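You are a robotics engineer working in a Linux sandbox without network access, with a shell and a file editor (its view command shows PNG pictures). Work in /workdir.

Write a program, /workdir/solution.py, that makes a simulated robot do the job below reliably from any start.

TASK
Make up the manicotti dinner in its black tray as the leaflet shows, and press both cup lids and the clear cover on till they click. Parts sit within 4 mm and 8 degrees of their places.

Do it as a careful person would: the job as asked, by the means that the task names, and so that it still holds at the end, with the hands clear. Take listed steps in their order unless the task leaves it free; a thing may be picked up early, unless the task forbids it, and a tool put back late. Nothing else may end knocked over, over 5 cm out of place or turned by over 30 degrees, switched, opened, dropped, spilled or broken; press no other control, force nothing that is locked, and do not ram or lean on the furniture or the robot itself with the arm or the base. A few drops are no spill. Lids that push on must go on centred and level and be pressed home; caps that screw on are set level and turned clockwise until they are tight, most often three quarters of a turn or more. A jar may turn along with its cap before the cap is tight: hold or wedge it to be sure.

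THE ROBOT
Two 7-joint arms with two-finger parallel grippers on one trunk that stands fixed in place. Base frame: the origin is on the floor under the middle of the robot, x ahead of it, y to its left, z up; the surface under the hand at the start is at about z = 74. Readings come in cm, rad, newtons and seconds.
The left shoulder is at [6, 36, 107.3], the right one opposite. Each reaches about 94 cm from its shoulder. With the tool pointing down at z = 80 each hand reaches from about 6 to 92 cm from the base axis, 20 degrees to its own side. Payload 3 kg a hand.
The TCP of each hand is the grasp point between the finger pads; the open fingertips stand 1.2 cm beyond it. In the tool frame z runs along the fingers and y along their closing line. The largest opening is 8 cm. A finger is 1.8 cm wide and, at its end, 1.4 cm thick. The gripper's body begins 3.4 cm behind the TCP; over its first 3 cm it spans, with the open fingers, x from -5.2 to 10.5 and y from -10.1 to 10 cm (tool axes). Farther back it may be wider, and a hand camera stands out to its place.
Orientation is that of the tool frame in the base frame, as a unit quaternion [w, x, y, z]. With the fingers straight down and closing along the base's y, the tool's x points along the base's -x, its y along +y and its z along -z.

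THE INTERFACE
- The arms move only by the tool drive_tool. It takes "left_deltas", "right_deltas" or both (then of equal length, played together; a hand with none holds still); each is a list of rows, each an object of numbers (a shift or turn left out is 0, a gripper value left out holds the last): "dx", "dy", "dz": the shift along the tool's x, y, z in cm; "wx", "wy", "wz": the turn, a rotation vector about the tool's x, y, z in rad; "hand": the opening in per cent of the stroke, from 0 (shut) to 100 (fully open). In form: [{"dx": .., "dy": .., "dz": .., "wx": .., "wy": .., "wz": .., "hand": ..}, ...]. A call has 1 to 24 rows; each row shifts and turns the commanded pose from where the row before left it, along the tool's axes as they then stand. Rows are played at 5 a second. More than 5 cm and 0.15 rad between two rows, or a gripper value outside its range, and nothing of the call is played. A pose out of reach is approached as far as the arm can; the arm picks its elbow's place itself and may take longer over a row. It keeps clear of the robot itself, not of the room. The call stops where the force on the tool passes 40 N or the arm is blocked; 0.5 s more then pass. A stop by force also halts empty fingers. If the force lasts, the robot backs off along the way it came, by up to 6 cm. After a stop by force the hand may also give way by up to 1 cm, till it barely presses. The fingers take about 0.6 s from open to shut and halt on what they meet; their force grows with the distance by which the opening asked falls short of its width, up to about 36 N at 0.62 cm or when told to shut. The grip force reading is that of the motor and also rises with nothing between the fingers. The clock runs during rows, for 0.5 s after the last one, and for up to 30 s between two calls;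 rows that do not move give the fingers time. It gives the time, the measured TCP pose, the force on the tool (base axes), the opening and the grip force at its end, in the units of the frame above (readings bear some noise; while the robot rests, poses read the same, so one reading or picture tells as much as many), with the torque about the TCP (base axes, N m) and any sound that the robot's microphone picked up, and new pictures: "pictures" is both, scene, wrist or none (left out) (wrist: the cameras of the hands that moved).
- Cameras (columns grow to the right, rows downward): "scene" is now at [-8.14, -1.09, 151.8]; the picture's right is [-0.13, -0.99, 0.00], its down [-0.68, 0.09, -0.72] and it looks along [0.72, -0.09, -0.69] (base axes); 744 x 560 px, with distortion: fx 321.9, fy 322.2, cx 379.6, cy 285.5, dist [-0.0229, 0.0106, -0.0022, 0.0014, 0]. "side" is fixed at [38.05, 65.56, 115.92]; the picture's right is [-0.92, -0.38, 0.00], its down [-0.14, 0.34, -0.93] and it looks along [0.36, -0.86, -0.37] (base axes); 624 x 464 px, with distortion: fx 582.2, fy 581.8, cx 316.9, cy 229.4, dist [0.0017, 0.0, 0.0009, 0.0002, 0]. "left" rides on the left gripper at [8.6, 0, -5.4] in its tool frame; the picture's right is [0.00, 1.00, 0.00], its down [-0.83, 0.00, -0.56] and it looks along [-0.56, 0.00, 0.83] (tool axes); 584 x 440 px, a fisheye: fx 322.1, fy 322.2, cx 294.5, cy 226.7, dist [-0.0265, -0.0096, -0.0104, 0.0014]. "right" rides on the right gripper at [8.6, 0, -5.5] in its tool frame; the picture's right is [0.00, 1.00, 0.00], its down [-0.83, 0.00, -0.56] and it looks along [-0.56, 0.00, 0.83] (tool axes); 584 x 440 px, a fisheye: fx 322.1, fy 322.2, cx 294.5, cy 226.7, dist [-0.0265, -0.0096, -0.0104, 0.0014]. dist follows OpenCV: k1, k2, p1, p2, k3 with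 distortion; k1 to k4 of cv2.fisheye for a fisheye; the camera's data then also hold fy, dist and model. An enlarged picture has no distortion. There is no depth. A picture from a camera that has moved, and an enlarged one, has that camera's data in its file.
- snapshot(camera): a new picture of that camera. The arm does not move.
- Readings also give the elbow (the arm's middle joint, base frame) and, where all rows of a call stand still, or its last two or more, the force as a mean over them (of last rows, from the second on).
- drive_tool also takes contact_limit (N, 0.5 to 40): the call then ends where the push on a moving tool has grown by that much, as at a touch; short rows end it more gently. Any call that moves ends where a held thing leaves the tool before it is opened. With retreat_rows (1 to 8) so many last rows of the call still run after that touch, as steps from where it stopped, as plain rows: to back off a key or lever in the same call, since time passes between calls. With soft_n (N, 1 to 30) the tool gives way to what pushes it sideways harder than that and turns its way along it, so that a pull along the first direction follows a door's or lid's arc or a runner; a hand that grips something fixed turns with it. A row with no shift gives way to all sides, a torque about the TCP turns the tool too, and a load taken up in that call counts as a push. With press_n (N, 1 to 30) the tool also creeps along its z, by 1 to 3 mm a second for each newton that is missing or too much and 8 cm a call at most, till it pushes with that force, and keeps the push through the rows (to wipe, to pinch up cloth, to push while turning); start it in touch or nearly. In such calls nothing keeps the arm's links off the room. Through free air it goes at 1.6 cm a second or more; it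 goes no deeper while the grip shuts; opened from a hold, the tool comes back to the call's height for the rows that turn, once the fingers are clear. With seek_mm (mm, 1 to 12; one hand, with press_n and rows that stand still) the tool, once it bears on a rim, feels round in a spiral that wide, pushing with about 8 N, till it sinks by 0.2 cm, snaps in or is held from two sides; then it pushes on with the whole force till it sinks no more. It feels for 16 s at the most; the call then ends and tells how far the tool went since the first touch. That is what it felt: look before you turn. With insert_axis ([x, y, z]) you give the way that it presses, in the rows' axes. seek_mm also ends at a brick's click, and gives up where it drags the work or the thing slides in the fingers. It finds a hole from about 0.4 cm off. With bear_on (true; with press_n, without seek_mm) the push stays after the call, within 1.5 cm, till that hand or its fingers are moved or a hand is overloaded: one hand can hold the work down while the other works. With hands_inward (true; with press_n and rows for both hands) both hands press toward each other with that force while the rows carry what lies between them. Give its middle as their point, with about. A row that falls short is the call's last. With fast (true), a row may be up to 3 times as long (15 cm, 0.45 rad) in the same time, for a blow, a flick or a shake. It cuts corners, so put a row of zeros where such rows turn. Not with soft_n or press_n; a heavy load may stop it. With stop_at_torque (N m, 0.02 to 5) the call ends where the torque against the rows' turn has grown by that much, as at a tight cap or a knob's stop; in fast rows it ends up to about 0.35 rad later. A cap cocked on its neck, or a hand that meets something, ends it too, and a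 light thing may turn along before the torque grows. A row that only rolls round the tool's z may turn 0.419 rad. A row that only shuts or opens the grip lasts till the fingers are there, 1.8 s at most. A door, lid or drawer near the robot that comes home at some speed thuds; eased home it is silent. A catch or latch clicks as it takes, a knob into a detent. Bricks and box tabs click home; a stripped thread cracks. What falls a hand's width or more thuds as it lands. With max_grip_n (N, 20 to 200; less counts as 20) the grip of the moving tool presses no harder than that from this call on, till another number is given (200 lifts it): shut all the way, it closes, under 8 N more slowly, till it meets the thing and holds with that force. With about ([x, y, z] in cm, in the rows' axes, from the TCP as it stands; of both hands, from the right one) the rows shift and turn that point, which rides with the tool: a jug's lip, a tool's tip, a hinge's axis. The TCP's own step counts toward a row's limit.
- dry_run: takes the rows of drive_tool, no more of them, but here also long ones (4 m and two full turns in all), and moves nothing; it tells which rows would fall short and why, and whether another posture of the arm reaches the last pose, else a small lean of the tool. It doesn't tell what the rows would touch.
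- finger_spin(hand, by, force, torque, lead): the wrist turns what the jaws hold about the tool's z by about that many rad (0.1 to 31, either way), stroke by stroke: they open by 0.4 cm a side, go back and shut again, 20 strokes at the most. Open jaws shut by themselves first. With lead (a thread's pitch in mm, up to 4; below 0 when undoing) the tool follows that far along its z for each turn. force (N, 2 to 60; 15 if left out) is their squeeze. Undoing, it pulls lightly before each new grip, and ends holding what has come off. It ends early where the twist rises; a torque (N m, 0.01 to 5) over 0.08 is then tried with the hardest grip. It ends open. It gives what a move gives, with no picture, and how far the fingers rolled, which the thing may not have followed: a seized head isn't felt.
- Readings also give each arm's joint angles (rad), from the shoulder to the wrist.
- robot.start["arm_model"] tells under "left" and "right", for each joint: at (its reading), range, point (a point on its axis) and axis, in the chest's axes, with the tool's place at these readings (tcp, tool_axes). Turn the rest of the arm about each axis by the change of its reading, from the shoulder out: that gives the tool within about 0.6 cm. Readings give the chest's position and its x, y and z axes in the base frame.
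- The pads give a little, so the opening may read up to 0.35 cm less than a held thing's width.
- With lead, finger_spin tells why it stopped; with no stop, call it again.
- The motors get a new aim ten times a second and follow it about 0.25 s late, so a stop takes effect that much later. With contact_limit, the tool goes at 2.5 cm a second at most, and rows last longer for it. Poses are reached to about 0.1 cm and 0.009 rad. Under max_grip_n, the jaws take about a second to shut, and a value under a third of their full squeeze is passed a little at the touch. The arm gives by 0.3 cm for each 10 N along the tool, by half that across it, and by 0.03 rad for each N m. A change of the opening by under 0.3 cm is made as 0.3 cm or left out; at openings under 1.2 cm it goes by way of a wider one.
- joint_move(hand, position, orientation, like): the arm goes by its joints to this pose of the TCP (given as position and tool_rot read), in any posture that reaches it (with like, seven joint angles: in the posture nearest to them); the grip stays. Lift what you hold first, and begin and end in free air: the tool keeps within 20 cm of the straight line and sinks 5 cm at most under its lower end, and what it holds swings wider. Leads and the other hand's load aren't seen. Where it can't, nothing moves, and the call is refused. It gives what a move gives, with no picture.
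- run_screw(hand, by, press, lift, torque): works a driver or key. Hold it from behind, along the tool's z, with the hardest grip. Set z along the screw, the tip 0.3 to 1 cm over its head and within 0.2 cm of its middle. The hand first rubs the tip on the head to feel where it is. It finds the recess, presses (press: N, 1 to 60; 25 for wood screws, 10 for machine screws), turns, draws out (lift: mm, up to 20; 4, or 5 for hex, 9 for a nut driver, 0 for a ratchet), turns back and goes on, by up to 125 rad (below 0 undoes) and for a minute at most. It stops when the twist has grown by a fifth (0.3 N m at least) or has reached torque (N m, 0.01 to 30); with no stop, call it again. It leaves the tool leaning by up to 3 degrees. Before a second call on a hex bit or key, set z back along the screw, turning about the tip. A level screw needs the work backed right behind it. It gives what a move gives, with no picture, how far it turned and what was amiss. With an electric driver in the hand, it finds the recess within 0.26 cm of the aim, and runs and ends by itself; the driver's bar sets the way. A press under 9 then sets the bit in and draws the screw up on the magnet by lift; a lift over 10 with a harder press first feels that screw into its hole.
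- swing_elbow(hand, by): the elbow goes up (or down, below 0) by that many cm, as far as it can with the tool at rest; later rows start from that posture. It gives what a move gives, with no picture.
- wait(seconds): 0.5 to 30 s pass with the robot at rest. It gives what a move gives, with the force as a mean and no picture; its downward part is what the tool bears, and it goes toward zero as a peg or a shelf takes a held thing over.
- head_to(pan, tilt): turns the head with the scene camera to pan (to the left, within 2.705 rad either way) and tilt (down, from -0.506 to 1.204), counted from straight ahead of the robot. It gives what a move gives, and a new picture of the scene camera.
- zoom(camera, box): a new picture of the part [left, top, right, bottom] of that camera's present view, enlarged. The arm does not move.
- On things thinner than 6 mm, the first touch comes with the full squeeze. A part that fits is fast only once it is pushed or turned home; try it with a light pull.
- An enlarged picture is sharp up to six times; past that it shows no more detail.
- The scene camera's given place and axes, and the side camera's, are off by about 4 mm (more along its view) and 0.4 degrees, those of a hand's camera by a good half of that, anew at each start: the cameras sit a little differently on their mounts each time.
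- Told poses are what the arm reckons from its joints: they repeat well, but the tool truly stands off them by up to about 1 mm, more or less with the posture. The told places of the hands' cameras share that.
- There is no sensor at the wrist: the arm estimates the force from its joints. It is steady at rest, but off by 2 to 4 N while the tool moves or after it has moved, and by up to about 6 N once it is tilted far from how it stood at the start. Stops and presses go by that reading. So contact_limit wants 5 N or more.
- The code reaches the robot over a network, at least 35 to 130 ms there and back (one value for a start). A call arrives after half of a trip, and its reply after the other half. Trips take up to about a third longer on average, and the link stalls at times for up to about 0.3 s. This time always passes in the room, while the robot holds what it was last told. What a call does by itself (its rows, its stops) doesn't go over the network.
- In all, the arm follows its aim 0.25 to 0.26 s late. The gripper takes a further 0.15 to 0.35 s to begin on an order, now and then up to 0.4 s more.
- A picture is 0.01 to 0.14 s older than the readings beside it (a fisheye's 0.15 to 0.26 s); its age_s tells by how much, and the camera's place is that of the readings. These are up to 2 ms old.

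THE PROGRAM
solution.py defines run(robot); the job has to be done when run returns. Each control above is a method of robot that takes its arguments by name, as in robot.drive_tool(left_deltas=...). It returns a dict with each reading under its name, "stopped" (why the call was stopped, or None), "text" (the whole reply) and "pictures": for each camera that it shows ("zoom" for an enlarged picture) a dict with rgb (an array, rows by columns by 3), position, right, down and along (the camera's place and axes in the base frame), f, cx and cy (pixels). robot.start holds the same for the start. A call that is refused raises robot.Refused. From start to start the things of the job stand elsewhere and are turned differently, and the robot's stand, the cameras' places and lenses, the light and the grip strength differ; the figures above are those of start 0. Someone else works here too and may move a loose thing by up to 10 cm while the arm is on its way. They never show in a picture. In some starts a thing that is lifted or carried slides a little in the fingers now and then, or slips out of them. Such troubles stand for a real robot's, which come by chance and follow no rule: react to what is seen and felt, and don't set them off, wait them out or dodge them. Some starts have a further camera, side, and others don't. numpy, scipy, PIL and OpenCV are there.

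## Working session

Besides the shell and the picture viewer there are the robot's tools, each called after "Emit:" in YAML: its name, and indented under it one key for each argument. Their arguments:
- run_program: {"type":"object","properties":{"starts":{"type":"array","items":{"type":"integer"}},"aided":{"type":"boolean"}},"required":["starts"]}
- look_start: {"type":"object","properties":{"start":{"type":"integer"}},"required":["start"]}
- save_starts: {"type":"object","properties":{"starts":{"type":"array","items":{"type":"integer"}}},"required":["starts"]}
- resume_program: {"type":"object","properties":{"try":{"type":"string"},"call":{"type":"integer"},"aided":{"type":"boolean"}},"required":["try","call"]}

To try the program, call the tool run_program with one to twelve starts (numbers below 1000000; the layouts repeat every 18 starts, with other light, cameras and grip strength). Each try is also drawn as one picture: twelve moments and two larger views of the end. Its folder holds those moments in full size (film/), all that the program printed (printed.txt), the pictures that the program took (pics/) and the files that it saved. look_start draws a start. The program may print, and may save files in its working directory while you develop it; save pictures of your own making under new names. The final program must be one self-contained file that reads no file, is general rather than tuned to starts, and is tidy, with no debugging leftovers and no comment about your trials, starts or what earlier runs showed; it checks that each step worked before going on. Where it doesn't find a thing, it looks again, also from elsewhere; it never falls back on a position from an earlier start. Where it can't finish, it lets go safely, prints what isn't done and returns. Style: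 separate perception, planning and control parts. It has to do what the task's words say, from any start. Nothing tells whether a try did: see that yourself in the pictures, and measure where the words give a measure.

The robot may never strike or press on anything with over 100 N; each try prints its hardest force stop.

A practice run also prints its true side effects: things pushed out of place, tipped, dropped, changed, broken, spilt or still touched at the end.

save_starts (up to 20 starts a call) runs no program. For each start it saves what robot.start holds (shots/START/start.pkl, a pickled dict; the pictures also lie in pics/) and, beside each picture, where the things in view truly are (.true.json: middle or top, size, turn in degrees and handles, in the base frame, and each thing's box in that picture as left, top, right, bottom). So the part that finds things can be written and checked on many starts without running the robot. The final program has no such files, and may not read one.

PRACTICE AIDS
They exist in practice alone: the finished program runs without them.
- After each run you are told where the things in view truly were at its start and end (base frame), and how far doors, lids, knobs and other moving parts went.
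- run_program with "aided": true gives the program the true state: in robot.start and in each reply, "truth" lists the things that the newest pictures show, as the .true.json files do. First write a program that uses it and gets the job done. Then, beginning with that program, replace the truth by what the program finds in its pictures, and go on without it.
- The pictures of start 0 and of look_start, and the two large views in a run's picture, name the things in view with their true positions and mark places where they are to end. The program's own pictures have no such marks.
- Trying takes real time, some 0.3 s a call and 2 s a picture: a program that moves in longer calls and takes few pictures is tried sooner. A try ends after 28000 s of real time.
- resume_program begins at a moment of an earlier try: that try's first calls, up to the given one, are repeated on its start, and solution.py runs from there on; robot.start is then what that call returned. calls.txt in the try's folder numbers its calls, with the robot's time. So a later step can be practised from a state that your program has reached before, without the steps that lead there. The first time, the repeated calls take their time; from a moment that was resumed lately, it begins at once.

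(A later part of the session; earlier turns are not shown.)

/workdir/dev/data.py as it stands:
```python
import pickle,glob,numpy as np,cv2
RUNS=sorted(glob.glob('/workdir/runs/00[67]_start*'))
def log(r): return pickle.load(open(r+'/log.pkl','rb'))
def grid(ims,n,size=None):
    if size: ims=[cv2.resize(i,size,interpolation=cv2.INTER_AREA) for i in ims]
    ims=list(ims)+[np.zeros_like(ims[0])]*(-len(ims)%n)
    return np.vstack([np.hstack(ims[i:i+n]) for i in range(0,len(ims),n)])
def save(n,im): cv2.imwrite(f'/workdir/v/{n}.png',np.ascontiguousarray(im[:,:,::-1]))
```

```bash
cd /workdir && cat src/d_world.py src/e_planning.py
```

```text
def model_of(kind, floor=0.0):
    return CoverModel() if kind is COVER else PartModel(kind, floor)


def tilt_of(form, pose):
    """By how many degrees a part leans."""
    if form is ROLL:
        return abs(90 - angle_between(pose.R[:, 0], Z))
    return 0.0 if form is BALL else angle_between(pose.R[:, 2], Z)


def tidied(form, pose):
    """The same pose with the turns that the part's shape doesn't show taken out."""
    if form is BALL:
        return Pose(pose.p)
    if form is ROLL:
        along = pose.R[:, 0] * (1 if pose.R[0, 0] >= 0 else -1)
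        side = unit(np.cross(Z, along))
        return Pose(pose.p, np.stack([along, side, np.cross(along, side)], 1))
    return pose if form is DOME else Pose(pose.p, swing(Z, pose.R[:, 2]))


def has_colour(view, kind, pose):
    """Whether a part at that pose shows its kind's colour, and more of it than of other kinds of its form."""
    if not kind.colour:
        return True
    pixels = view.project(PartModel(kind).probes(pose, view.eye)[0])
    clear = sample(view.clear, pixels)
    shares = {other: (sample(view.colour(other.colour), pixels) * clear).sum() / max(clear.sum(), 10)
              for other in KINDS if other.form is kind.form}
    return shares[kind] > 0.2 and shares[kind] == max(shares.values())


def with_label_ahead(views, pose):
    """The cover's pose, turned round if need be so that the printed label is where it belongs."""
    def print_contrast(candidate):
        contrasts = [0.0]
        for view in views:
            pixels = view.project(candidate.apply(LABEL))
            if sample(view.clear, pixels).min() > 0.5:
                contrasts.append(sample(view.tone((0.33, 0.33, 0.33)), pixels).std())
        return max(contrasts)

    return max((pose, pose @ Pose(R=turn(Z, 180))), key=print_contrast)


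class World:
    """What is known of the table: the tray, the board, the leaflet, the parts and their seats."""

    def __init__(self):
        self.tray = self.tray_home = self.board = None
        self.parts = []
        self.seats = leaflet_seats()

    # ---- where things are ----

    def over_tray(self, point, margin=0.0):
        return (np.abs(self.tray.inverse().apply(point)[..., :2]) < np.add(TRAY_HALF, margin)).all(-1)

    def over_board(self, point, margin=0.0):
        if self.board is None:
            return np.zeros(np.shape(point)[:-1], bool)
        return (np.abs(self.board.inverse().apply(point)[..., :2]) < np.add(BOARD_HALF, margin)).all(-1)

    def seat_pose(self, seat):
        return self.tray @ seat.local

    def seat_near(self, form, point, within=0.8):
        """The seat for that form which lies under the point, if there is one."""
        for seat in self.seats:
            ready = seat.under is None or seat.under.part is not None
            if seat.kind.form is form and ready and np.linalg.norm((self.seat_pose(seat).p - point)[:2]) < within:
                return seat
        return None

    def rest_height(self, form, point):
        """The height of the origin of such a part when it rests there."""
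        seat = self.seat_near(form, point)
        if seat is not None:
            return self.seat_pose(seat).p[2]
        if self.over_tray(point):
            return self.tray.p[2] + TRAY_DECK + form.foot
        return TABLE_Z + BOARD_THICKNESS * self.over_board(point) + form.foot

    def resting_points(self, form, eye, point):
        """Where on the line of sight through the point such a part would be at rest, the likeliest first."""
        ray = (point - eye) / (point - eye)[2]
        heights = [self.seat_pose(seat).p[2] for seat in self.seats if seat.kind.form is form][:1]
        heights += [TABLE_Z + form.foot + thickness for thickness in (BOARD_THICKNESS, 0)]
        points = [point + ray * (height - point[2]) for height in heights]
        return [there + ray * (self.rest_height(form, there) - there[2]) for there in points
                if abs(self.rest_height(form, there) - there[2]) < 0.3]

    def is_sunk(self, form, pose):
        """Whether a part at that pose would reach into what lies under it."""
        points = pose.apply(form.skin)
        floor = TABLE_Z + BOARD_THICKNESS * self.over_board(points, -0.5) + TRAY_FLOOR * self.over_tray(points)
        return (points[:, 2] < floor - 0.25).any()

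    def loose(self, kind):
        seated = [seat.part for seat in self.seats]
        return [part for part in self.parts if part.kind is kind and part not in seated]

    def is_free(self, part, pose, margin):
        """Whether the part would keep that far from all other parts at that pose."""
        others = [other.pose.apply(other.form.body) for other in self.parts if other is not part]
        return not others or cKDTree(np.vstack(others)).query(pose.apply(part.form.body))[0].min() > margin

    def is_in(self, part, seat):
        """Whether the part lies well in that seat."""
        goal = self.seat_pose(seat)
        off = part.pose.p - goal.p
        askew = angle_between(part.pose.R[:, 0], goal.R[:, 0]) if part.form in (ROLL, DOME) else 0
        return (np.linalg.norm(off[:2]) < 0.36 and abs(off[2]) < 0.25 and askew < 3.5
                and tilt_of(part.form, part.pose) < part.form.level_within)

    def obstacles(self, without=None):
        """Points on everything that is known to stand on the table, but for one part."""
        if self.tray is None:
            return np.zeros((0, 3))
        walls = [rectangle(*np.subtract(TRAY_HALF, inset), 0.3, 0)[0] + TRAY_RIM * Z for inset in (0, TRAY_WALL)]
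        deck = lattice([*np.negative(TRAY_HALF), TRAY_DECK], [*TRAY_HALF, TRAY_DECK], 0.6)
        holder = [rectangle(*np.subtract(HOLDER_HALF, inset), 0.6, 0)[0] + HOLDER_TOP * Z for inset in (0, 0.8)]
        points = [self.tray.apply(np.vstack([*walls, deck, *holder, LEAFLET_ZONE]))]
        if self.board is not None:
            top = lattice([*np.negative(BOARD_HALF), BOARD_THICKNESS], [*BOARD_HALF, BOARD_THICKNESS], 0.6)
            points.append(self.board.apply(top))
        return np.vstack(points + [part.pose.apply(part.form.body) for part in self.parts if part is not without])

    # ---- from afar ----

    def find_tray(self, overview, views):
        """Look for the tray all over the overview and fit it in the other views. Tells if it was found."""
        fits = [fit(TRAY, views, pose @ Pose(R=turn(Z, spin)), [1, 1, 0.3, 1e-4, 1e-4, 0.05], FAR_REACHES)
                for _, pose in search(overview, TRAY, WORK_MIDDLE, WORK_HALF, range(-90, 90, 6))[:3]
                for spin in (0, 180)]
        pose, quality = max(fits, key=lambda result: result[1], default=(None, 0))
        if quality > 0.6:
            self.tray = self.tray_home = Pose([*pose.p[:2], TABLE_Z], turn(Z, pose.yaw))
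        return quality > 0.6

    def find_board(self, overview):
        for _, pose in search(overview, BOARD, WORK_MIDDLE, WORK_HALF, range(-90, 90, 5))[:1]:
            self.board = fit(BOARD, [overview], pose, [1, 1, 0.02, 1e-4, 1e-4, 0.05], FAR_REACHES)[0]

    def find_loose_parts(self, looks):
        """Replace the parts that aren't seated by those seen in looks: (view, middle, half size)."""
        self.parts = [seat.part for seat in self.seats if seat.part is not None]
        for kind in KINDS:
            wanted = kind.count - sum(part.kind is kind for part in self.parts)
            if wanted == 0:
                continue
            height = TABLE_Z + kind.form.foot + (0 if kind in (LID, COVER) else BOARD_THICKNESS)
            matches = [(score, pose, view) for view, middle, half in looks
                       for score, pose in search(view, model_of(kind), np.append(middle, height), half,
                                                 self.yaws_of(kind.form))[:8] if score > 0.25]
            found = []
            for score, pose, view in sorted(matches, key=lambda match: -match[0])[:12]:
                if not self.is_taken(kind, pose, view.eye):
                    pose, quality = self.refine_far(view, kind, pose)
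                    found.append((quality * score ** 0.5, quality, pose, view))
            for _, quality, pose, view in sorted(found, key=lambda entry: -entry[0]):
                if wanted and quality > 0.4 and has_colour(view, kind, pose) and not self.is_taken(kind, pose, view.eye):
                    pose = with_label_ahead([look[0] for look in looks], pose) if kind is COVER else pose
                    self.parts.append(Part(kind, tidied(kind.form, pose)))
                    wanted -= 1

    @staticmethod
    def yaws_of(form, near=0.0, within=90):
        step = {ROLL: 9, DOME: 5}.get(form)
        return [0.0] if step is None else near + np.arange(-(within // step), within // step + 1) * step

    def is_taken(self, kind, pose, eye, but=None):
        """Whether a known part that looks alike already explains a match at that pose."""
        for part in self.parts:
            alike = part.kind is kind or {part.kind, kind} in ({SPINACH, PESTO}, {MARINARA, MEATBALL},
                                                                {MARINARA, CHEESE}, {LID, MEATBALL})
            if part is not but and alike:
                rays = unit(part.pose.apply(part.form.body * 0.6) - eye)
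                if np.linalg.norm(np.cross(rays, pose.p - eye), axis=1).min() < 0.7:
                    return True
        return False

    def refine_far(self, view, kind, pose):
        """Fit a match seen from afar, on whatever it must be resting."""
        spread = [1, 1, 0.02, 1e-4, 1e-4, 0.15 if kind.form in (ROLL, DOME) else 1e-4]
        pose, quality = fit(model_of(kind), [view], pose, spread, FAR_REACHES[1:])
        points = self.resting_points(kind.form, view.eye, pose.p)
        return (Pose(points[0], pose.R) if points else pose), quality

    # ---- from close by ----

    def in_front(self, view, part):
        """The view without the parts that stand between its camera and this one."""
        distance = np.linalg.norm(part.pose.p - view.eye)
        return view.behind([other.pose.apply(other.form.skin) for other in self.parts
                            if other is not part and other.kind is not COVER
                            and np.linalg.norm(other.pose.p - view.eye) < distance])

    def see_tray(self, view, held=None):
        """Measure the tray afresh; the parts in it go along."""
        bodies = [part.pose.apply(part.form.skin) for part in self.parts]
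        tray, quality = fit(TRAY, [view.behind(bodies)], self.tray_home,
                            [0.1, 0.1, 0.08, 0.003, 0.003, 0.004], (0.5, 0.3, 0.2, 0.12))
        if quality > 0.45:
            change = tray @ self.tray.inverse()
            for part in self.parts:
                if part is not held and self.over_tray(part.pose.p):
                    part.pose = change @ part.pose
            self.tray = tray
        return quality > 0.45

    def measure(self, view, kind, guess):
        """Fit a part that lies near guess: at rest on its support if the view agrees, else freely."""
        form = kind.form
        model = model_of(kind, self.tray.p[2] + TRAY_DECK + 0.1 if self.over_tray(guess.p) else 0)
        yaw = 0.2 if form in (ROLL, DOME) else 1e-4
        lean = {BALL: 1e-4, DOME: 0.03}.get(form, 0.12)
        free, free_quality = fit(model, [view], guess, [1, 1, 0.8, lean, lean, yaw], NEAR_REACHES)
        free = tidied(form, free)
        point = min(self.resting_points(form, view.eye, free.p), key=lambda p: abs(p[2] - free.p[2]), default=None)
        if point is not None:
            low = free.p[2] - point[2] < (0.9 if form is BALL else 0.55)
            if low and (tilt_of(form, free) < form.level_within or self.is_sunk(form, free)):
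                level, quality = fit(model, [view], Pose(point, turn(Z, free.yaw)),
                                     [1, 1, 0.05, 0.002, 0.002, yaw], NEAR_REACHES[1:])
                if quality > 0.45:
                    return tidied(form, level), (quality + free_quality) / 2
        return free, free_quality

    def see_part(self, view, part, within):
        """Measure a part afresh, looking up to that far from where it was. Tells if it was seen."""
        view, kind = self.in_front(view, part), part.kind
        guesses = [part.pose]
        if within:
            yaws = self.yaws_of(part.form, part.pose.yaw, 20 if within < 4 else 90)
            guesses += [pose for score, pose in search(view, model_of(kind), part.pose.p, within, yaws)[:4]
                        if score > 0.2]
        results = []
        for guess in guesses:
            if not self.is_taken(kind, guess, view.eye, part):
                pose, quality = self.measure(view, kind, guess)
                if quality > 0.45 and has_colour(view, kind, pose):
                    results.append((quality - 0.02 * np.linalg.norm(pose.p - part.pose.p), pose))
        results = [result for result in results if not self.is_taken(kind, result[1], view.eye, part)]
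        if results:
            pose = max(results, key=lambda result: result[0])[1]
            turned_round = kind is COVER and pose.R[:, 0] @ part.pose.R[:, 0] < 0
            part.pose = pose @ Pose(R=turn(Z, 180)) if turned_round else pose
        return bool(results)

    def confirm(self, view, seat):
        """Whether the view shows the seat's part in it."""
        part, pose = seat.part, self.seat_pose(seat)
        part.pose = pose
        seen = self.see_part(view, part, 0) and np.linalg.norm((part.pose.p - pose.p)[:2]) < 0.6
        part.pose = pose
        return seen

    def see_neighbours(self, view, part):
        """Measure the loose parts near this one afresh, as far as the view shows them well."""
        for other in self.parts:
            near = np.linalg.norm(other.pose.p - part.pose.p) < 10
            if other is not part and near and other in self.loose(other.kind) and other.kind is not COVER:
                if sample(view.clear, view.project(other.pose.apply(other.form.skin))).mean() > 0.8:
                    self.see_part(view, other, 0)


def measure_held(view, kind, tool, expected):
    """The pose of a held part in the tool's frame, where it may have slid or tipped between the pads."""
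    form, model, guess = kind.form, model_of(kind), tool @ expected
    yaw = 0.015 if form in (ROLL, DOME) else 1e-4
    tip = 1e-4 if form is BALL else 0.1
    starts = [(0, 0), (0.6, 0)] + ([] if form is BALL else [(0.2, 0.1), (0.2, -0.1)])
    fits = []
    for sunk, tipped in starts:
        start = tool @ Pose(sunk * Z, turn(Y, np.degrees(tipped))) @ expected
        fits.append(fit(model, [view], start, [0.35, 0.12, 0.4, tip / 10, tip, yaw], NEAR_REACHES, tool.R))
    pose, quality = max(fits, key=lambda result: result[1] - 0.1 * np.linalg.norm(result[0].p - guess.p))
    tipped = abs(np.degrees(Rotation.from_matrix(pose.R @ guess.R.T).as_rotvec() @ tool.R[:, 1]))
    if form is not BALL and tipped < 0.7 * form.level_within:
        pose, quality = fit(model, [view], Pose(pose.p, guess.R), [0.2, 0.12, 0.2, 0.003, 0.004, yaw],
                            NEAR_REACHES[1:], tool.R)
    return tool.inverse() @ pose, quality


# ======================================================================================
# Planning
# ======================================================================================

PITCHES = (-16, -8, 0, 4, 8, 12, 15)            # degrees that the fingers lean away from the hand's camera
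WRIST_RANGE = (-120, 112)
LEAST_REACH, LEAST_ROOM = 0.6, 0.2
STOPOVER_COST = 1.5
ROLLING_STROKE = 2.6                            # after this a round part has rolled out from under the fingers


def pointing_down(point, yaw=0.0, pitch=0.0):
    return Pose(point, turn(Z, yaw) @ turn(Y, -pitch) @ DOWN)


def bearing(side, point):
    """The direction, in degrees, in which the point lies from that arm's shoulder."""
    x, y, _ = point - SHOULDER[side]
    return np.degrees(np.arctan2(y, x))


def spare_reach(side, tool):
    """How much farther the arm could stretch at that pose of its tool."""
    along = tool.R[:, 2]
    wrist = tool.p - WRIST_TO_TCP * along - SHOULDER[side]
    depth = wrist @ along
    return ARM_LENGTH - np.hypot(depth, np.sqrt(wrist @ wrist - depth ** 2) - WRIST_OFFSET)


def wrist_roll(side, tool):
    """About how the arm's last joint stands at that pose of its tool, in degrees."""
    roll = SIDES[side] * (Pose(R=tool.R @ DOWN).yaw - bearing(side, tool.p))
    return (roll + 225) % 360 - 225


def able_hands(tool):
    return [side for side in SIDES
            if spare_reach(side, tool) > LEAST_REACH and WRIST_RANGE[0] < wrist_roll(side, tool) < WRIST_RANGE[1]]


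def posture_cost(side, tool, pitch):
    return 0.025 * abs(pitch) + 0.003 * abs(wrist_roll(side, tool)) + 1.5 * max(1.8 - spare_reach(side, tool), 0)


def finger_room(tool, width, obstacles):
    """How far each finger can open from a part of that width; below zero where the hand doesn't fit."""
    local = tool.inverse().apply(obstacles)
    high = local[local[:, 2] < PALM_Z + 0.5]
    if any(((high > low - 0.5) & (high < top + 0.5)).all(1).any() for low, top in HAND_BOXES):
        return -np.inf
    if tool.apply(hand_points(width))[:, 2].min() < TABLE_Z + 0.05:
        return -np.inf
    x, y, z = np.abs(local[:, 0]), np.abs(local[:, 1]) - width / 2, local[:, 2]
    beside = (x < FINGER_HALF_WIDTH + 0.25) & (y > 0.05) & (z < FINGER[0][0])
    heights, _, backs = np.array(FINGER[::-1]).T
    return np.min(y[beside] - np.interp(z[beside], heights, backs), initial=2.0)


@dataclass
class Grasp:
    tool: Pose
    room: float
    cost: float


def grasps(form, pose, obstacles, tools=None):
    """The best grasp of a part at that pose for each way to hold it: hand, pitch, shift, height and end.

    tools, the present poses of the hands, makes those grasps cheaper that need little turning.
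    """
    near = obstacles[np.linalg.norm((obstacles - pose.p)[:, :2], axis=1) < 17]
    near = near[near[:, 2] > pose.p[2] - 3]
    best = {}
    for pitch, shift, height, spin in itertools.product(PITCHES, form.shifts, form.heights, form.spins):
        point = (height + 0.5 * abs(np.sin(np.radians(pitch)))) * Z - shift * turn(Z, spin)[:, 0]
        tool = pose @ pointing_down(point, spin, pitch)
        able = able_hands(tool)
        room = finger_room(tool, form.width, near) if able else 0
        for side in able if room > LEAST_ROOM else ():
            cost = (posture_cost(side, tool, pitch) + 0.12 * shift + 4 * (height - form.heights[0])
                    + 1.5 * max(1.0 - room, 0) + 4 * max(0.45 - room, 0)
                    + (0.004 * tools[side].gap(tool)[1] if tools else 0))
            way = (side, pitch, shift, height, spin if form is DOME else 0)
            if way not in best or cost < best[way].cost:
                best[way] = Grasp(tool, room, cost)
    return best


@dataclass
class Move:
    """One hand takes a part and sets it in a seat; cost includes what is left to do after that."""

    side: str
    part: Part
    seat: Seat
    pick: Grasp
    place: Grasp
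    cost: float


def cheapest_way(picks, places):
    """The cost and the way to hold a part that suit both ends of a move best."""
    return min(((pick.cost + places[way].cost, way) for way, pick in picks.items() if way in places),
               default=(np.inf, None))


def stopovers(world, part, seat):
    """Empty seats and free spots on the board where a part can wait for the other hand."""
    seats = [other for other in world.seats if other.kind.form is part.form and other is not seat
             and not other.clicks and world.is_free(part, world.seat_pose(other), 0.3)]
    spots = []
    if world.board is not None and part.form is not DOME:
        half = BOARD_HALF - np.abs(part.form.body[:, :2]).max(0) - 1.5
        height = BOARD_THICKNESS + part.form.foot
        poses = [world.board @ Pose(point) for point in lattice([*-half, height], [*half, height], 2.5)]
        poses.sort(key=lambda pose: np.linalg.norm(pose.p - SHOULDER["right"]))
        free = (pose for pose in poses if world.is_free(part, pose, 1.5))
        spots = [Seat("board", part.kind, world.tray.inverse() @ pose) for pose in itertools.islice(free, 0, 6, 2)]
    return [stop for stop in seats + spots if np.linalg.norm(world.seat_pose(stop).p - part.pose.p) > 1.5]


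def plan_move(world, part, seat, tools):
    """The next move that brings the part to its seat, straight or by a stopover; None if there is none."""
    obstacles = world.obstacles(without=part)
    picks = grasps(part.form, part.pose, obstacles, tools)
    places = grasps(part.form, world.seat_pose(seat), obstacles)
    cost, way = cheapest_way(picks, places)
    move = way and Move(way[0], part, seat, picks[way], places[way], cost)
    for stop in stopovers(world, part, seat) if picks and cost > STOPOVER_COST else ():
        there = grasps(part.form, world.seat_pose(stop), obstacles)
        first, way = cheapest_way(picks, there)
        total = first + cheapest_way(there, places)[0] + STOPOVER_COST * (1 if stop in world.seats else 2)
        if total < cost:
            cost, move = total, Move(way[0], part, stop, picks[way], there[way], total)
    return move


def poses_over(part, height):
    """The hands that reach a point that high over the part and their poses there, the easiest first."""
    options = []
    for pitch, spin in itertools.product(PITCHES, part.form.spins):
        tool = pointing_down(part.pose.p + height * Z, part.pose.yaw + spin, pitch)
        options += [(posture_cost(side, tool, pitch), side, tool) for side in able_hands(tool)]
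    return [option[1:] for option in sorted(options, key=lambda option: option[0])]


@dataclass
class Drag:
    """Shut fingers, at the pose tool, bear on a part's top and draw it along by a level vector."""

    side: str
    tool: Pose
    by: np.ndarray


def plan_drag(world, part):
    """The drag that gets a hemmed-in part to where it is easiest to take; None if there is none."""
    form, obstacles = part.form, world.obstacles(without=part)
    near = obstacles[np.linalg.norm(obstacles - part.pose.p, axis=1) < 12]
    faces = ConvexHull(form.skin).equations

    def overlap(by):
        inside = part.pose.shifted(by).inverse().apply(near) @ faces[:, :3].T + faces[:, 3]
        return np.max(-inside.max(1), initial=0.0)

    top = form.foot + FINGER[0][0]
    options = []
    for direction, length in itertools.product(circle(1, 8) @ turn(Z, part.pose.yaw).T, (2, 4)):
        by = length * direction
        if form not in (CUP, DOME) and max(overlap(share * by) for share in (0.3, 0.6, 1)) < overlap(0 * by) + 0.15:
            costs = [grasp.cost for grasp in grasps(form, part.pose.shifted(by), obstacles).values()]
            rolls = form is BALL or form is ROLL and abs(direction @ part.pose.R[:, 0]) < 0.9
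            options.append((min(costs, default=np.inf) + 0.2 * length, ROLLING_STROKE * direction if rolls else by))
    for cost, by in sorted(options, key=lambda option: option[0]):
        for side, tool in poses_over(part, top) if cost < np.inf else ():
            ends = (tool, tool.shifted(by))
            if all(side in able_hands(end) and finger_room(end.shifted(0.2 * Z), 0, obstacles) > 0 for end in ends):
                return Drag(side, tool, by)
    return None


def setting_pose(form, tool, held, goal):
    """The pose of the tool, near the given one, that brings a part held like that to the goal."""
    now = (tool @ held).R
    if form is DOME:
        correction = goal.R @ now.T
    elif form is ROLL:
        correction = swing(now[:, 0], goal.R[:, 0] * np.sign(now[:, 0] @ goal.R[:, 0]))
    else:
        correction = np.eye(3) if form is BALL else swing(now[:, 2], goal.R[:, 2])
    return Pose(goal.p - correction @ tool.R @ held.p, correction @ tool.R)


class Relief:
    """The height of what stands on the table, widened by a centimetre all round."""

    SIZE, CELL = 400, 0.5

    def __init__(self, obstacles):
        heights = np.full((self.SIZE, self.SIZE), TABLE_Z, np.float32)
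        np.maximum.at(heights, self.cells(obstacles), obstacles[:, 2])
        self.heights = cv2.dilate(heights, np.ones((5, 5)))

    def cells(self, points):
        cells = np.rint((points - WORK_MIDDLE)[:, :2] / self.CELL).astype(int) + self.SIZE // 2
        return tuple(cells.clip(0, self.SIZE - 1).T)

    def safe_height(self, tool, bulk):
        """The lowest height of the TCP at which bulk, points in the tool's frame, clears everything."""
        points = tool.apply(bulk)
        return tool.p[2] + (self.heights[self.cells(points)] - points[:, 2]).max()


def at_least(pose, height):
    return pose.shifted(max(height - pose.p[2], 0) * Z)


def route(side, start, end, bulk, relief, margin):
    """Poses that take the tool up, across and down to end, no higher than it must go."""
    middle = start.toward(end, 0.5)
    if abs(wrist_roll(side, start) - wrist_roll(side, end)
           + SIDES[side] * (bearing(side, start.p) - bearing(side, end.p))) > 180:
        middle = Pose(middle.p, turn(Z, 180) @ middle.R)
    ways = []
    for detour in (0, 4, 8):
        corners = [start, middle.shifted(-detour * X), end]
        height = margin + max(relief.safe_height(a.toward(b, share), bulk) for a, b in zip(corners, corners[1:])
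                              for share in np.linspace(0, 1, 14))
        ways.append((height + 0.2 * detour, [at_least(pose, height) for pose in corners] + [end]))
    return min(ways, key=lambda way: way[0])[1]


def calibration_poses(side, point):
    """Three poses, at the point or as near it as the arm reaches, whose cameras look from different sides."""
    while spare_reach(side, pointing_down(point)) < 3:
        point = point + 0.5 * unit((SHOULDER[side] - point) * [1, 1, 0])
    return [pointing_down(point, bearing(side, point) + turned) for turned in (-55, 55, 0)]
```

```bash
cd /workdir && cat dev/hooks.py dev/drops.py dev/lib2.py
```

```text
# ---- development hooks ----
import pickle, time, builtins, traceback
np.set_printoptions(precision=2, suppress=True, linewidth=200)
KN={'frozen cheese manicotti':CHEESE,'frozen spinach manicotti':SPINACH,'frozen meatball':MEATBALL,'marinara portion cup':MARINARA,'pesto portion cup':PESTO,'portion cup lid':LID,'dome cover':COVER}
DEV=dict(truth=[],log=[],n=0,t=0,tag='',cook=None)
def note(*a):
    with open('out.txt','a') as f: f.write('[%d %.0fs] '%(DEV['n'],DEV['t'])+' '.join(map(str,a))+'\n')
def print(*a): builtins.print(*a); note('PRINT',*a)
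def tpose(t): return Pose(np.subtract(t['centre'],[0,0,2.6*('cover' in t['name'])]),turn(Z,t['yaw']+(90 if 'manicotti' in t['name'] else 0)))
def err(kind,pose):
    c=[t for t in DEV['truth'] if KN.get(t['name']) is kind]
    if not c: return ''
    t=min(c,key=lambda t:np.linalg.norm(tpose(t).p-pose.p)); P=tpose(t); e=pose.p-P.p
    return 'ERR %s yaw %.1f tilt %.1f/%s %s'%(e,(pose.yaw-P.yaw+90)%180-90 if kind.form in(ROLL,DOME) else 0,tilt_of(kind.form,pose),t['tilt'] if kind.form is not BALL else 0,'BIG' if np.linalg.norm(e)>0.35 else '')
class Spy:
    def __init__(s,robot): s.r=robot; s.start=robot.start; s.Refused=robot.Refused
    def __getattr__(s,name):
        def call(**kw):
            r=getattr(s.r,name)(**kw); DEV['n']+=1; DEV['t']=r.get('time_s',DEV['t'])
            if r.get('pictures') and 'truth' in r: DEV['truth']=r['truth']
            extra=[l for l in r['text'].split('\n') if not l.startswith(('time_s','left_','right_','left joints','right joints','chest','head','stopped in row')) and 'stops so far' not in l]
            if name in('drive_tool','wait') and (r['stopped'] or extra):
                h='left' if 'left_deltas' in kw else 'right'
                note('  ',name,{k:v for k,v in kw.items() if 'deltas' not in k},r[h+'_position'],r[h+'_wrist_force'],(r['stopped'] or '')[:90],[e[:140] for e in extra])
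            return r
        return call
def keep(view,**k):
    c=DEV['cook']; w=c.world
    DEV['log'].append(dict(tag=DEV['tag'],n=DEV['n'],pic=view.picture,truth=DEV['truth'],tray=w.tray and (w.tray.p,w.tray.R),home=w.tray and (w.tray_home.p,w.tray_home.R),board=w.board and (w.board.p,w.board.R),
        parts=[(p.kind.name,p.pose.p,p.pose.R,next((i for i,s in enumerate(w.seats) if s.part is p),None)) for p in w.parts],calls=[],**k))
def wrap(owner,name,after=None,before=None):
    f=getattr(owner,name) if owner else globals()[name]
    def g(*a,**k):
        b=before(*a,**k) if before else None
        r=f(*a,**k)
        if after: after(r,b,*a,**k)
        return r
    setattr(owner,name,g) if owner else globals().__setitem__(name,g)
def tagger(t):
    def b(*a,**k): DEV['tag']=t
    return b
wrap(None,'plan_drag',lambda r,b,w,p:note('DRAG',p.kind.name,p.pose.p,r and (r.side,r.tool.p,r.by)))
for n in ('free','set_up','survey','inspect','close_in','line_up','check'): wrap(Cook,n,before=tagger(n))
wrap(Arm,'look',lambda v,b,arm:keep(v,hand=arm.side,tool=(arm.pose.p,arm.pose.R),opening=arm.opening,mount=arm.mount))
wrap(Head,'overview',lambda v,b,h:keep(v,hand=None,mount=h.mount))
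wrap(Head,'close_ups',lambda L,b,h,o:[keep(l[0],hand=None,mount=h.mount,region=l[1:]) for l in L])
wrap(None,'calibrate',lambda r,b,*a:note('calibrate',r[0].p,'%.2f'%r[0].yaw,r[1][:3],np.degrees(r[1][3:]),'q%.2f'%r[2]))
wrap(World,'find_loose_parts',lambda r,b,w,l:[note('  loose',p.kind.name,p.pose.p,err(p.kind,p.pose)) for p in w.parts if p in w.loose(p.kind)])
def _sp(r,b,w,v,part,within):
    DEV['log'][-1]['calls'].append(('see_part',w.parts.index(part),within,(b.p,b.R),r,(part.pose.p,part.pose.R)))
    e=err(part.kind,part.pose)
    if within or 'BIG' in e or not r: note('  see',DEV['tag'],len(DEV['log'])-1,part.kind.name,within,r,part.pose.p,'%.0f'%part.pose.yaw,'moved',part.pose.p-b.p,e)
wrap(World,'see_part',_sp,lambda w,v,part,within:part.pose)
wrap(World,'see_tray',lambda r,b,w,*a:note('  tray',r,w.tray.p-w.tray_home.p,'%.2f'%(w.tray.yaw-w.tray_home.yaw)))
def _mh(r,b,v,kind,tool,ex):
    DEV['log'][-1]['calls'].append(('held',kind.name,(ex.p,ex.R),(r[0].p,r[0].R),r[1]))
    note('  held',len(DEV['log'])-1,r[0].p-ex.p,'%.1f'%r[0].gap(ex)[1],'q%.2f'%r[1],err(kind,tool@r[0]))
wrap(None,'measure_held',_mh)
def _desc(g,side): T=Pose(R=g.tool.R@DOWN); return '%s yaw %.0f pitch %.0f room %.2f reach %.1f'%(g.tool.p,T.yaw,np.degrees(np.arcsin(T.R[2,0])),g.room,spare_reach(side,g.tool))
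wrap(Cook,'pick',lambda r,b,c,arm,m:note('  gripped',arm.opening,arm.reply[arm.side+'_grasp_force'],arm.pose.p-m.pick.tool.p),lambda c,arm,m:note('MOVE',m.part.kind.name,m.side,'->',m.seat.name,'cost %.1f'%m.cost,'|',_desc(m.pick,m.side),'|',_desc(m.place,m.side)))
wrap(Cook,'line_up',lambda g,b,*a:DEV.__setitem__('goal',g))
wrap(Arm,'feel_toward',lambda r,b,arm,g:note('  felt',arm.pose.p-g.p,'%.2f'%arm.pose.gap(g)[1],arm.reply[arm.side+'_wrist_force']))
wrap(Cook,'check',lambda r,b,c,arm,m,seat:note('  checked',seat.part is not None,'off',m.part.pose.p-c.world.seat_pose(m.seat).p,'click',arm.clicked))
wrap(Cook,'__init__',lambda r,b,c,robot:DEV.__setitem__('cook',c))
_run=run
def run(robot):
    t0=time.process_time()
    try: _run(Spy(robot))
    except Exception: note(traceback.format_exc()); builtins.print(traceback.format_exc()[-600:])
    note('cpu %.0f'%(time.process_time()-t0)); pickle.dump(DEV['log'],open('log.pkl','wb'))
# ---- practice: let parts fall on purpose ----
DROP=dict(armed=False,rng=None,done={})
def _arm_drop(c,arm,move,held):
    if DROP['rng'] is None: DROP['rng']=np.random.default_rng(int(arm.robot.start['pictures']['scene']['rgb'].sum())+SEED)
    k=id(move.seat) if False else move.part.kind.name
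    if DROP['done'].get(k,0)<move.part.kind.count and DROP['rng'].random()<ODDS.get(k,0):
        DROP['done'][k]=DROP['done'].get(k,0)+1; DROP['armed']=True
wrap(Cook,'carry',before=_arm_drop)
_drive=Arm.drive
def _dropping(arm,rows,end,**o):
    if DROP['armed']:
        DROP['armed']=False
        k=int(DROP['rng'].integers(min(2,len(rows)-1),min(len(rows),22)))
        rows=[dict(r) for r in rows[:k+3]]; rows[k]['hand']=100*min(arm.opening+0.7,8)/8; rows+=[{}]*(len(rows)<24)
        note('DROP at row',k)
    return _drive(arm,rows,end,**o)
Arm.drive=_dropping
SEED=0
ODDS={'cheese manicotti':0.5,'spinach manicotti':0.5,'meatball':0.4,'marinara cup':0.0,'pesto cup':0.0,'cup lid':0.4,'clear cover':0.5}
import sys,glob,time,pickle,os; sys.path.insert(0,'/workdir/dev')
from data import grid,save,log
for f in sorted(glob.glob('/workdir/src/[a-f]*.py')): exec(compile(open(f).read(),f,'exec'))
np.set_printoptions(precision=2,suppress=True,linewidth=170)
KN={'frozen cheese manicotti':CHEESE,'frozen spinach manicotti':SPINACH,'frozen meatball':MEATBALL,'marinara portion cup':MARINARA,'pesto portion cup':PESTO,'portion cup lid':LID,'dome cover':COVER}
BY={k.name:k for k in KINDS}
def runs(*pats): return sorted(r for p in pats for r in glob.glob(f'/workdir/runs/{p}') if os.path.exists(r+'/log.pkl'))
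def tpose(t): return Pose(np.subtract(t['centre'],[0,0,2.6*('cover' in t['name'])]),turn(Z,t['yaw']+(90 if 'manicotti' in t['name'] else 0)))
def true(e,kind,p): return min((t for t in e['truth'] if KN.get(t['name']) is kind),key=lambda t:np.linalg.norm(tpose(t).p-p),default=None)
def tool(e): return Pose(*e['tool'])
def view(e): return (View(e['pic'],tool(e),e['opening']) if e['hand'] else View(e['pic'])).mounted(e['mount'])
def world(e):
    W=World(); W.tray=Pose(*e['tray']); W.tray_home=Pose(*e['home']); W.board=e['board'] and Pose(*e['board'])
    for n,p,R,s in e['parts']:
        W.parts.append(Part(BY[n],Pose(p,R)))
        if s is not None: W.seats[s].part=W.parts[-1]
    return W
def draw(v,model,pose,reach=0.12,s=2,im=None,c=(255,0,255)):
    if im is None: im=cv2.resize(v.picture['rgb'],None,fx=s,fy=s,interpolation=cv2.INTER_CUBIC)
    pts=model.outline(pose,v.eye)[0]
    for u in (v.project(pts)+.5)*s-.5: cv2.circle(im,tuple(int(round(a)) for a in u),1,c,-1)
    if reach:
        for u in (find_edges(v,model,pose,reach)[1]+.5)*s-.5: cv2.circle(im,tuple(int(round(a)) for a in u),1,(0,255,255),-1)
    return im
def dots(im,v,pts,s,c):
    for u in (v.project(pts)+.5)*s-.5: cv2.circle(im,tuple(int(round(a)) for a in u),1,c,-1)
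def crop(im,uv,s,r=170):
    im=cv2.copyMakeBorder(im,r,r,r,r,cv2.BORDER_CONSTANT); x,y=np.clip(np.int32(uv*s),0,[im.shape[1]-2*r,im.shape[0]-2*r]); return im[y:y+2*r,x:x+2*r]
```

Emit:
run_program:
  starts: [25,16,18,24,19,33]
  aided: true

```text
start 25: the program ran to its end; ended at 644 s after 396 calls; force stops 0; side effects: none; picture: runs/016_start25/film.png
truly, at the start (base frame, cm): frozen cheese manicotti middle [82.1, 24.4, 76.6], turned -95.0 degrees; frozen spinach manicotti middle [80.6, 14.1, 76.6], turned -102.0 degrees; frozen cheese manicotti middle [81.4, 19.3, 76.6], turned -96.0 degrees; frozen spinach manicotti middle [79.9, 9.0, 76.6], turned -100.0 degrees; frozen meatball middle [70.8, 25.1, 76.9], turned -98.0 degrees; frozen meatball middle [70.4, 18.2, 76.9], turned -48.0 degrees; frozen meatball middle [68.9, 11.6, 76.9], turned 2.0 degrees; marinara portion cup middle [62.3, 24.3, 77.0], turned -98.0 degrees; pesto portion cup middle [60.9, 14.8, 77.0], turned -98.0 degrees; portion cup lid middle [61.1, -13.9, 74.5], turned -80.0 degrees; portion cup lid middle [61.8, -25.3, 74.5], turned -88.0 degrees; dome cover middle [80.0, -47.3, 76.6], turned 21.0 degrees; dinner tray middle [77.6, -14.0, 75.3], turned -90.0 degrees; prep board middle [73.3, 17.8, 74.6], turned -98.0 degrees
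truly, at the end (base frame, cm): frozen cheese manicotti middle [80.2, -3.8, 75.8], turned -90.0 degrees; frozen spinach manicotti middle [80.2, -8.3, 75.8], turned -90.0 degrees; frozen cheese manicotti middle [80.2, -12.9, 75.8], turned -90.0 degrees; frozen spinach manicotti middle [80.4, -17.5, 75.8], turned -90.0 degrees; frozen meatball middle [72.3, -4.5, 76.1], turned -113.0 degrees; frozen meatball middle [72.3, -10.6, 76.1], turned -63.0 degrees; frozen meatball middle [72.3, -16.7, 76.1], turned 17.0 degrees; marinara portion cup middle [81.9, -23.4, 76.2], turned -113.0 degrees; pesto portion cup middle [73.7, -23.4, 76.2], turned -84.0 degrees; portion cup lid middle [73.7, -23.4, 77.9], turned -81.0 degrees; portion cup lid middle [81.9, -23.4, 77.9], turned -88.0 degrees; dome cover middle [77.7, -14.0, 78.6], turned -90.0 degrees
pesto cup for the front cup pocket: the right arm was stopped on its way; looking again
The dinner is made up; lids and cover clicked home.

start 16: the program ran to its end; ended at 720 s after 470 calls; force stops 0; side effects: none; picture: runs/016_start16/film.png
truly, at the start (base frame, cm): frozen cheese manicotti middle [86.0, 27.2, 76.6], turned -96.0 degrees; frozen spinach manicotti middle [84.5, 16.9, 76.6], turned -103.0 degrees; frozen cheese manicotti middle [85.2, 22.0, 76.6], turned -97.0 degrees; frozen spinach manicotti middle [83.7, 11.8, 76.6], turned -101.0 degrees; frozen meatball middle [74.7, 27.9, 76.9], turned -99.0 degrees; frozen meatball middle [74.3, 21.1, 76.9], turned -49.0 degrees; frozen meatball middle [72.7, 14.4, 76.9], turned 1.0 degrees; marinara portion cup middle [66.2, 27.1, 77.0], turned -99.0 degrees; pesto portion cup middle [64.8, 17.7, 77.0], turned -99.0 degrees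; portion cup lid middle [60.4, -14.0, 74.5], turned -76.0 degrees; portion cup lid middle [60.3, -23.2, 74.5], turned -124.0 degrees; dome cover middle [76.4, -42.8, 76.6], turned 4.0 degrees; dinner tray middle [77.6, -14.0, 75.3], turned -90.0 degrees; prep board middle [77.1, 20.6, 74.6], turned -99.0 degrees
truly, at the end (base frame, cm): frozen cheese manicotti middle [80.2, -3.7, 75.8], turned -90.0 degrees; frozen spinach manicotti middle [80.3, -8.4, 75.8], turned -90.0 degrees; frozen cheese manicotti middle [80.3, -12.8, 75.8], turned -90.0 degrees; frozen spinach manicotti middle [80.2, -17.5, 75.8], turned -90.0 degrees; frozen meatball middle [72.3, -4.4, 76.1], turned -113.0 degrees; frozen meatball middle [72.3, -16.6, 76.1], turned -62.0 degrees; frozen meatball middle [72.3, -10.5, 76.1], turned -11.0 degrees; marinara portion cup middle [81.8, -23.4, 76.2], turned -107.0 degrees; pesto portion cup middle [73.7, -23.4, 76.2], turned -100.0 degrees; portion cup lid middle [73.7, -23.4, 77.9], turned -76.0 degrees; portion cup lid middle [81.8, -23.4, 77.9], turned -124.0 degrees; dome cover middle [77.7, -13.9, 78.6], turned -90.0 degrees
pesto cup for the front cup pocket: the fingers missed the part; looking again
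The dinner is made up; lids and cover clicked home.

start 18: the program ran to its end; ended at 547 s after 349 calls; force stops 0; side effects: none; picture: runs/016_start18/film.png
truly, at the start (base frame, cm): frozen cheese manicotti middle [80.3, 22.8, 76.6], turned -89.0 degrees; frozen spinach manicotti middle [79.9, 12.4, 76.6], turned -96.0 degrees; frozen cheese manicotti middle [80.1, 17.6, 76.6], turned -90.0 degrees; frozen spinach manicotti middle [79.7, 7.2, 76.6], turned -94.0 degrees; frozen meatball middle [69.0, 22.3, 76.9], turned -92.0 degrees; frozen meatball middle [69.3, 15.5, 76.9], turned -42.0 degrees; frozen meatball middle [68.5, 8.7, 76.9], turned 8.0 degrees; marinara portion cup middle [60.6, 20.6, 77.0], turned -92.0 degrees; pesto portion cup middle [60.3, 11.0, 77.0], turned -92.0 degrees; portion cup lid middle [62.2, -15.4, 74.5], turned -86.0 degrees; portion cup lid middle [63.3, -24.5, 74.5], turned -93.0 degrees; dome cover middle [71.5, -44.2, 76.6], turned 6.0 degrees; prep board middle [72.2, 15.3, 74.6], turned -92.0 degrees; dinner tray middle [77.6, -14.0, 75.3], turned -90.0 degrees
truly, at the end (base frame, cm): frozen cheese manicotti middle [80.4, -3.7, 75.8], turned -90.0 degrees; frozen spinach manicotti middle [80.2, -8.4, 75.8], turned -90.0 degrees; frozen cheese manicotti middle [80.2, -12.9, 75.8], turned -90.0 degrees; frozen spinach manicotti middle [80.2, -17.5, 75.8], turned -90.0 degrees; frozen meatball middle [72.3, -4.4, 76.1], turned -107.0 degrees; frozen meatball middle [72.3, -10.5, 76.1], turned -58.0 degrees; frozen meatball middle [72.3, -16.6, 76.1], turned 23.0 degrees; marinara portion cup middle [81.9, -23.4, 76.2], turned -92.0 degrees; pesto portion cup middle [73.7, -23.3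, 76.2], turned -77.0 degrees; portion cup lid middle [73.7, -23.3, 77.9], turned -86.0 degrees; portion cup lid middle [81.9, -23.4, 77.9], turned -93.0 degrees; dome cover middle [77.7, -13.9, 78.6], turned -90.0 degrees
The dinner is made up; lids and cover clicked home.

start 24: the program ran to its end; ended at 636 s after 423 calls; force stops 0; side effects: none; picture: runs/016_start24/film.png
truly, at the start (base frame, cm): frozen cheese manicotti middle [83.0, 30.0, 76.6], turned -71.0 degrees; frozen spinach manicotti middle [85.8, 20.0, 76.6], turned -78.0 degrees; frozen cheese manicotti middle [84.4, 25.0, 76.6], turned -72.0 degrees; frozen spinach manicotti middle [87.2, 15.0, 76.6], turned -76.0 degrees; frozen meatball middle [72.4, 25.9, 76.9], turned -74.0 degrees; frozen meatball middle [74.8, 19.5, 76.9], turned -24.0 degrees; frozen meatball middle [76.1, 12.8, 76.9], turned 26.0 degrees; marinara portion cup middle [64.9, 21.7, 77.0], turned -74.0 degrees; pesto portion cup middle [67.5, 12.5, 77.0], turned -74.0 degrees; portion cup lid middle [60.8, -7.1, 74.5], turned -60.0 degrees; portion cup lid middle [62.4, -24.0, 74.5], turned -92.0 degrees; dome cover middle [73.0, -44.9, 76.6], turned -7.0 degrees; dinner tray middle [77.6, -14.0, 75.3], turned -90.0 degrees
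truly, at the end (base frame, cm): frozen cheese manicotti middle [80.2, -12.9, 75.8], turned -90.0 degrees; frozen spinach manicotti middle [80.3, -8.3, 75.8], turned -91.0 degrees; frozen cheese manicotti middle [80.2, -3.7, 75.8], turned -90.0 degrees; frozen spinach manicotti middle [80.3, -17.5, 75.8], turned -90.0 degrees; frozen meatball middle [72.3, -4.4, 76.1], turned -89.0 degrees; frozen meatball middle [72.3, -10.5, 76.1], turned -41.0 degrees; frozen meatball middle [72.3, -16.6, 76.1], turned 25.0 degrees; marinara portion cup middle [81.8, -23.3, 76.2], turned -89.0 degrees; pesto portion cup middle [73.7, -23.3, 76.2], turned -59.0 degrees; portion cup lid middle [73.7, -23.3, 77.9], turned -60.0 degrees; portion cup lid middle [81.8, -23.3, 77.9], turned -92.0 degrees; dome cover middle [77.7, -13.9, 78.6], turned -90.0 degrees
clear cover for the tray's rim: the fingers missed the part; looking again
The dinner is made up; lids and cover clicked home.

start 19: the program ran to its end; ended at 960 s after 570 calls; force stops 0; side effects: none; picture: runs/016_start19/film.png
truly, at the start (base frame, cm): frozen cheese manicotti middle [83.8, 22.9, 76.6], turned -87.0 degrees; frozen spinach manicotti middle [83.7, 12.5, 76.6], turned -94.0 degrees; frozen cheese manicotti middle [83.8, 17.7, 76.6], turned -88.0 degrees; frozen spinach manicotti middle [83.7, 7.3, 76.6], turned -92.0 degrees; frozen meatball middle [72.5, 22.0, 76.9], turned -90.0 degrees; frozen meatball middle [73.0, 15.2, 76.9], turned -40.0 degrees; frozen meatball middle [72.4, 8.4, 76.9], turned 10.0 degrees; marinara portion cup middle [64.2, 20.0, 77.0], turned -90.0 degrees; pesto portion cup middle [64.1, 10.4, 77.0], turned -90.0 degrees; portion cup lid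 middle [62.0, -10.5, 74.5], turned -107.0 degrees; portion cup lid middle [63.3, -18.9, 74.5], turned -83.0 degrees; dome cover middle [85.0, -42.8, 76.6], turned -7.0 degrees; dinner tray middle [77.6, -14.0, 75.3], turned -90.0 degrees; prep board middle [75.9, 15.2, 74.6], turned -90.0 degrees
truly, at the end (base frame, cm): frozen cheese manicotti middle [80.2, -12.9, 75.8], turned -90.0 degrees; frozen spinach manicotti middle [80.2, -8.4, 75.7], turned -90.0 degrees; frozen cheese manicotti middle [80.2, -3.5, 75.7], turned -90.0 degrees; frozen spinach manicotti middle [80.3, -17.4, 75.8], turned -90.0 degrees; frozen meatball middle [72.3, -4.4, 76.1], turned -103.0 degrees; frozen meatball middle [72.3, -10.6, 76.1], turned -56.0 degrees; frozen meatball middle [72.3, -16.7, 76.1], turned 9.0 degrees; marinara portion cup middle [77.4, -6.1, 78.6], turned -101.0 degrees; pesto portion cup middle [73.6, -23.3, 76.2], turned -76.0 degrees; portion cup lid middle [62.0, -10.5, 74.5], turned -107.0 degrees; portion cup lid middle [63.3, -18.9, 74.5], turned -83.0 degrees; dome cover middle [85.0, -42.8, 76.6], turned -7.0 degrees
pesto cup for the front cup pocket: the part slipped out of the fingers; looking again
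marinara cup for the back cup pocket: the part slipped out of the fingers; looking again
marinara cup for the back cup pocket: none is in sight; looking again
marinara cup for the back cup pocket: none is in sight; looking again
marinara cup for the back cup pocket: none is in sight; looking again
marinara cup for the back cup pocket: none is in sight; looking again
marinara cup for the back cup pocket: none is in sight; looking again
marinara cup for the back cup pocket: none is in sight; looking again
marinara cup for the back cup pocket: none is in sight; looking again
marinara cup for the back cup pocket: none is in sight; looking again
marinara cup for the back cup pocket: none is in sight; looking again
marinara cup for the back cup pocket: none is in sight; looking again
marinara cup for the back cup pocket: none is in sight; looking again
marinara cup for the back cup pocket: none is in sight; looking again
marinara cup for the back cup pocket: none is in sight; looking again
Giving up: no marinara cup could be set in the back cup pocket.
Not done: marinara cup (back cup pocket), cup lid (top of the marinara cup), cup lid (top of the pesto cup), clear cover (tray's rim)

start 33: the program ran to its end; ended at 651 s after 436 calls; force stops 0; side effects: none; picture: runs/016_start33/film.png
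truly, at the start (base frame, cm): frozen cheese manicotti middle [84.6, 28.6, 76.6], turned -74.0 degrees; frozen spinach manicotti middle [86.9, 18.5, 76.6], turned -81.0 degrees; frozen cheese manicotti middle [85.8, 23.5, 76.6], turned -75.0 degrees; frozen spinach manicotti middle [88.1, 13.4, 76.6], turned -79.0 degrees; frozen meatball middle [73.8, 25.1, 76.9], turned -77.0 degrees; frozen meatball middle [75.9, 18.6, 76.9], turned -27.0 degrees; frozen meatball middle [76.8, 11.9, 76.9], turned 23.0 degrees; marinara portion cup middle [66.2, 21.4, 77.0], turned -77.0 degrees; pesto portion cup middle [68.3, 12.0, 77.0], turned -77.0 degrees; portion cup lid middle [61.3, -8.9, 74.5], turned -67.0 degrees; portion cup lid middle [62.8, -28.0, 74.5], turned -90.0 degrees; dome cover middle [83.4, -45.9, 76.6], turned 5.0 degrees; dinner tray middle [77.6, -14.0, 75.3], turned -90.0 degrees; prep board middle [78.8, 19.3, 74.6], turned -77.0 degrees
truly, at the end (base frame, cm): frozen cheese manicotti middle [80.3, -12.9, 75.8], turned -90.0 degrees; frozen spinach manicotti middle [80.3, -8.3, 75.8], turned -91.0 degrees; frozen cheese manicotti middle [80.2, -3.6, 75.8], turned -89.0 degrees; frozen spinach manicotti middle [80.3, -17.5, 75.8], turned -89.0 degrees; frozen meatball middle [72.3, -4.4, 76.1], turned -92.0 degrees; frozen meatball middle [72.3, -10.5, 76.1], turned -44.0 degrees; frozen meatball middle [72.2, -16.6, 76.2], turned 19.0 degrees; marinara portion cup middle [81.7, -23.3, 76.2], turned -105.0 degrees; pesto portion cup middle [73.6, -23.4, 76.2], turned -61.0 degrees; portion cup lid middle [73.6, -23.4, 77.9], turned -65.0 degrees; portion cup lid middle [81.7, -23.3, 77.9], turned -87.0 degrees; dome cover middle [77.7, -13.9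, 78.6], turned -90.0 degrees
pesto cup for the front cup pocket: the part slipped out of the fingers; looking again
The dinner is made up; lids and cover clicked home.
```

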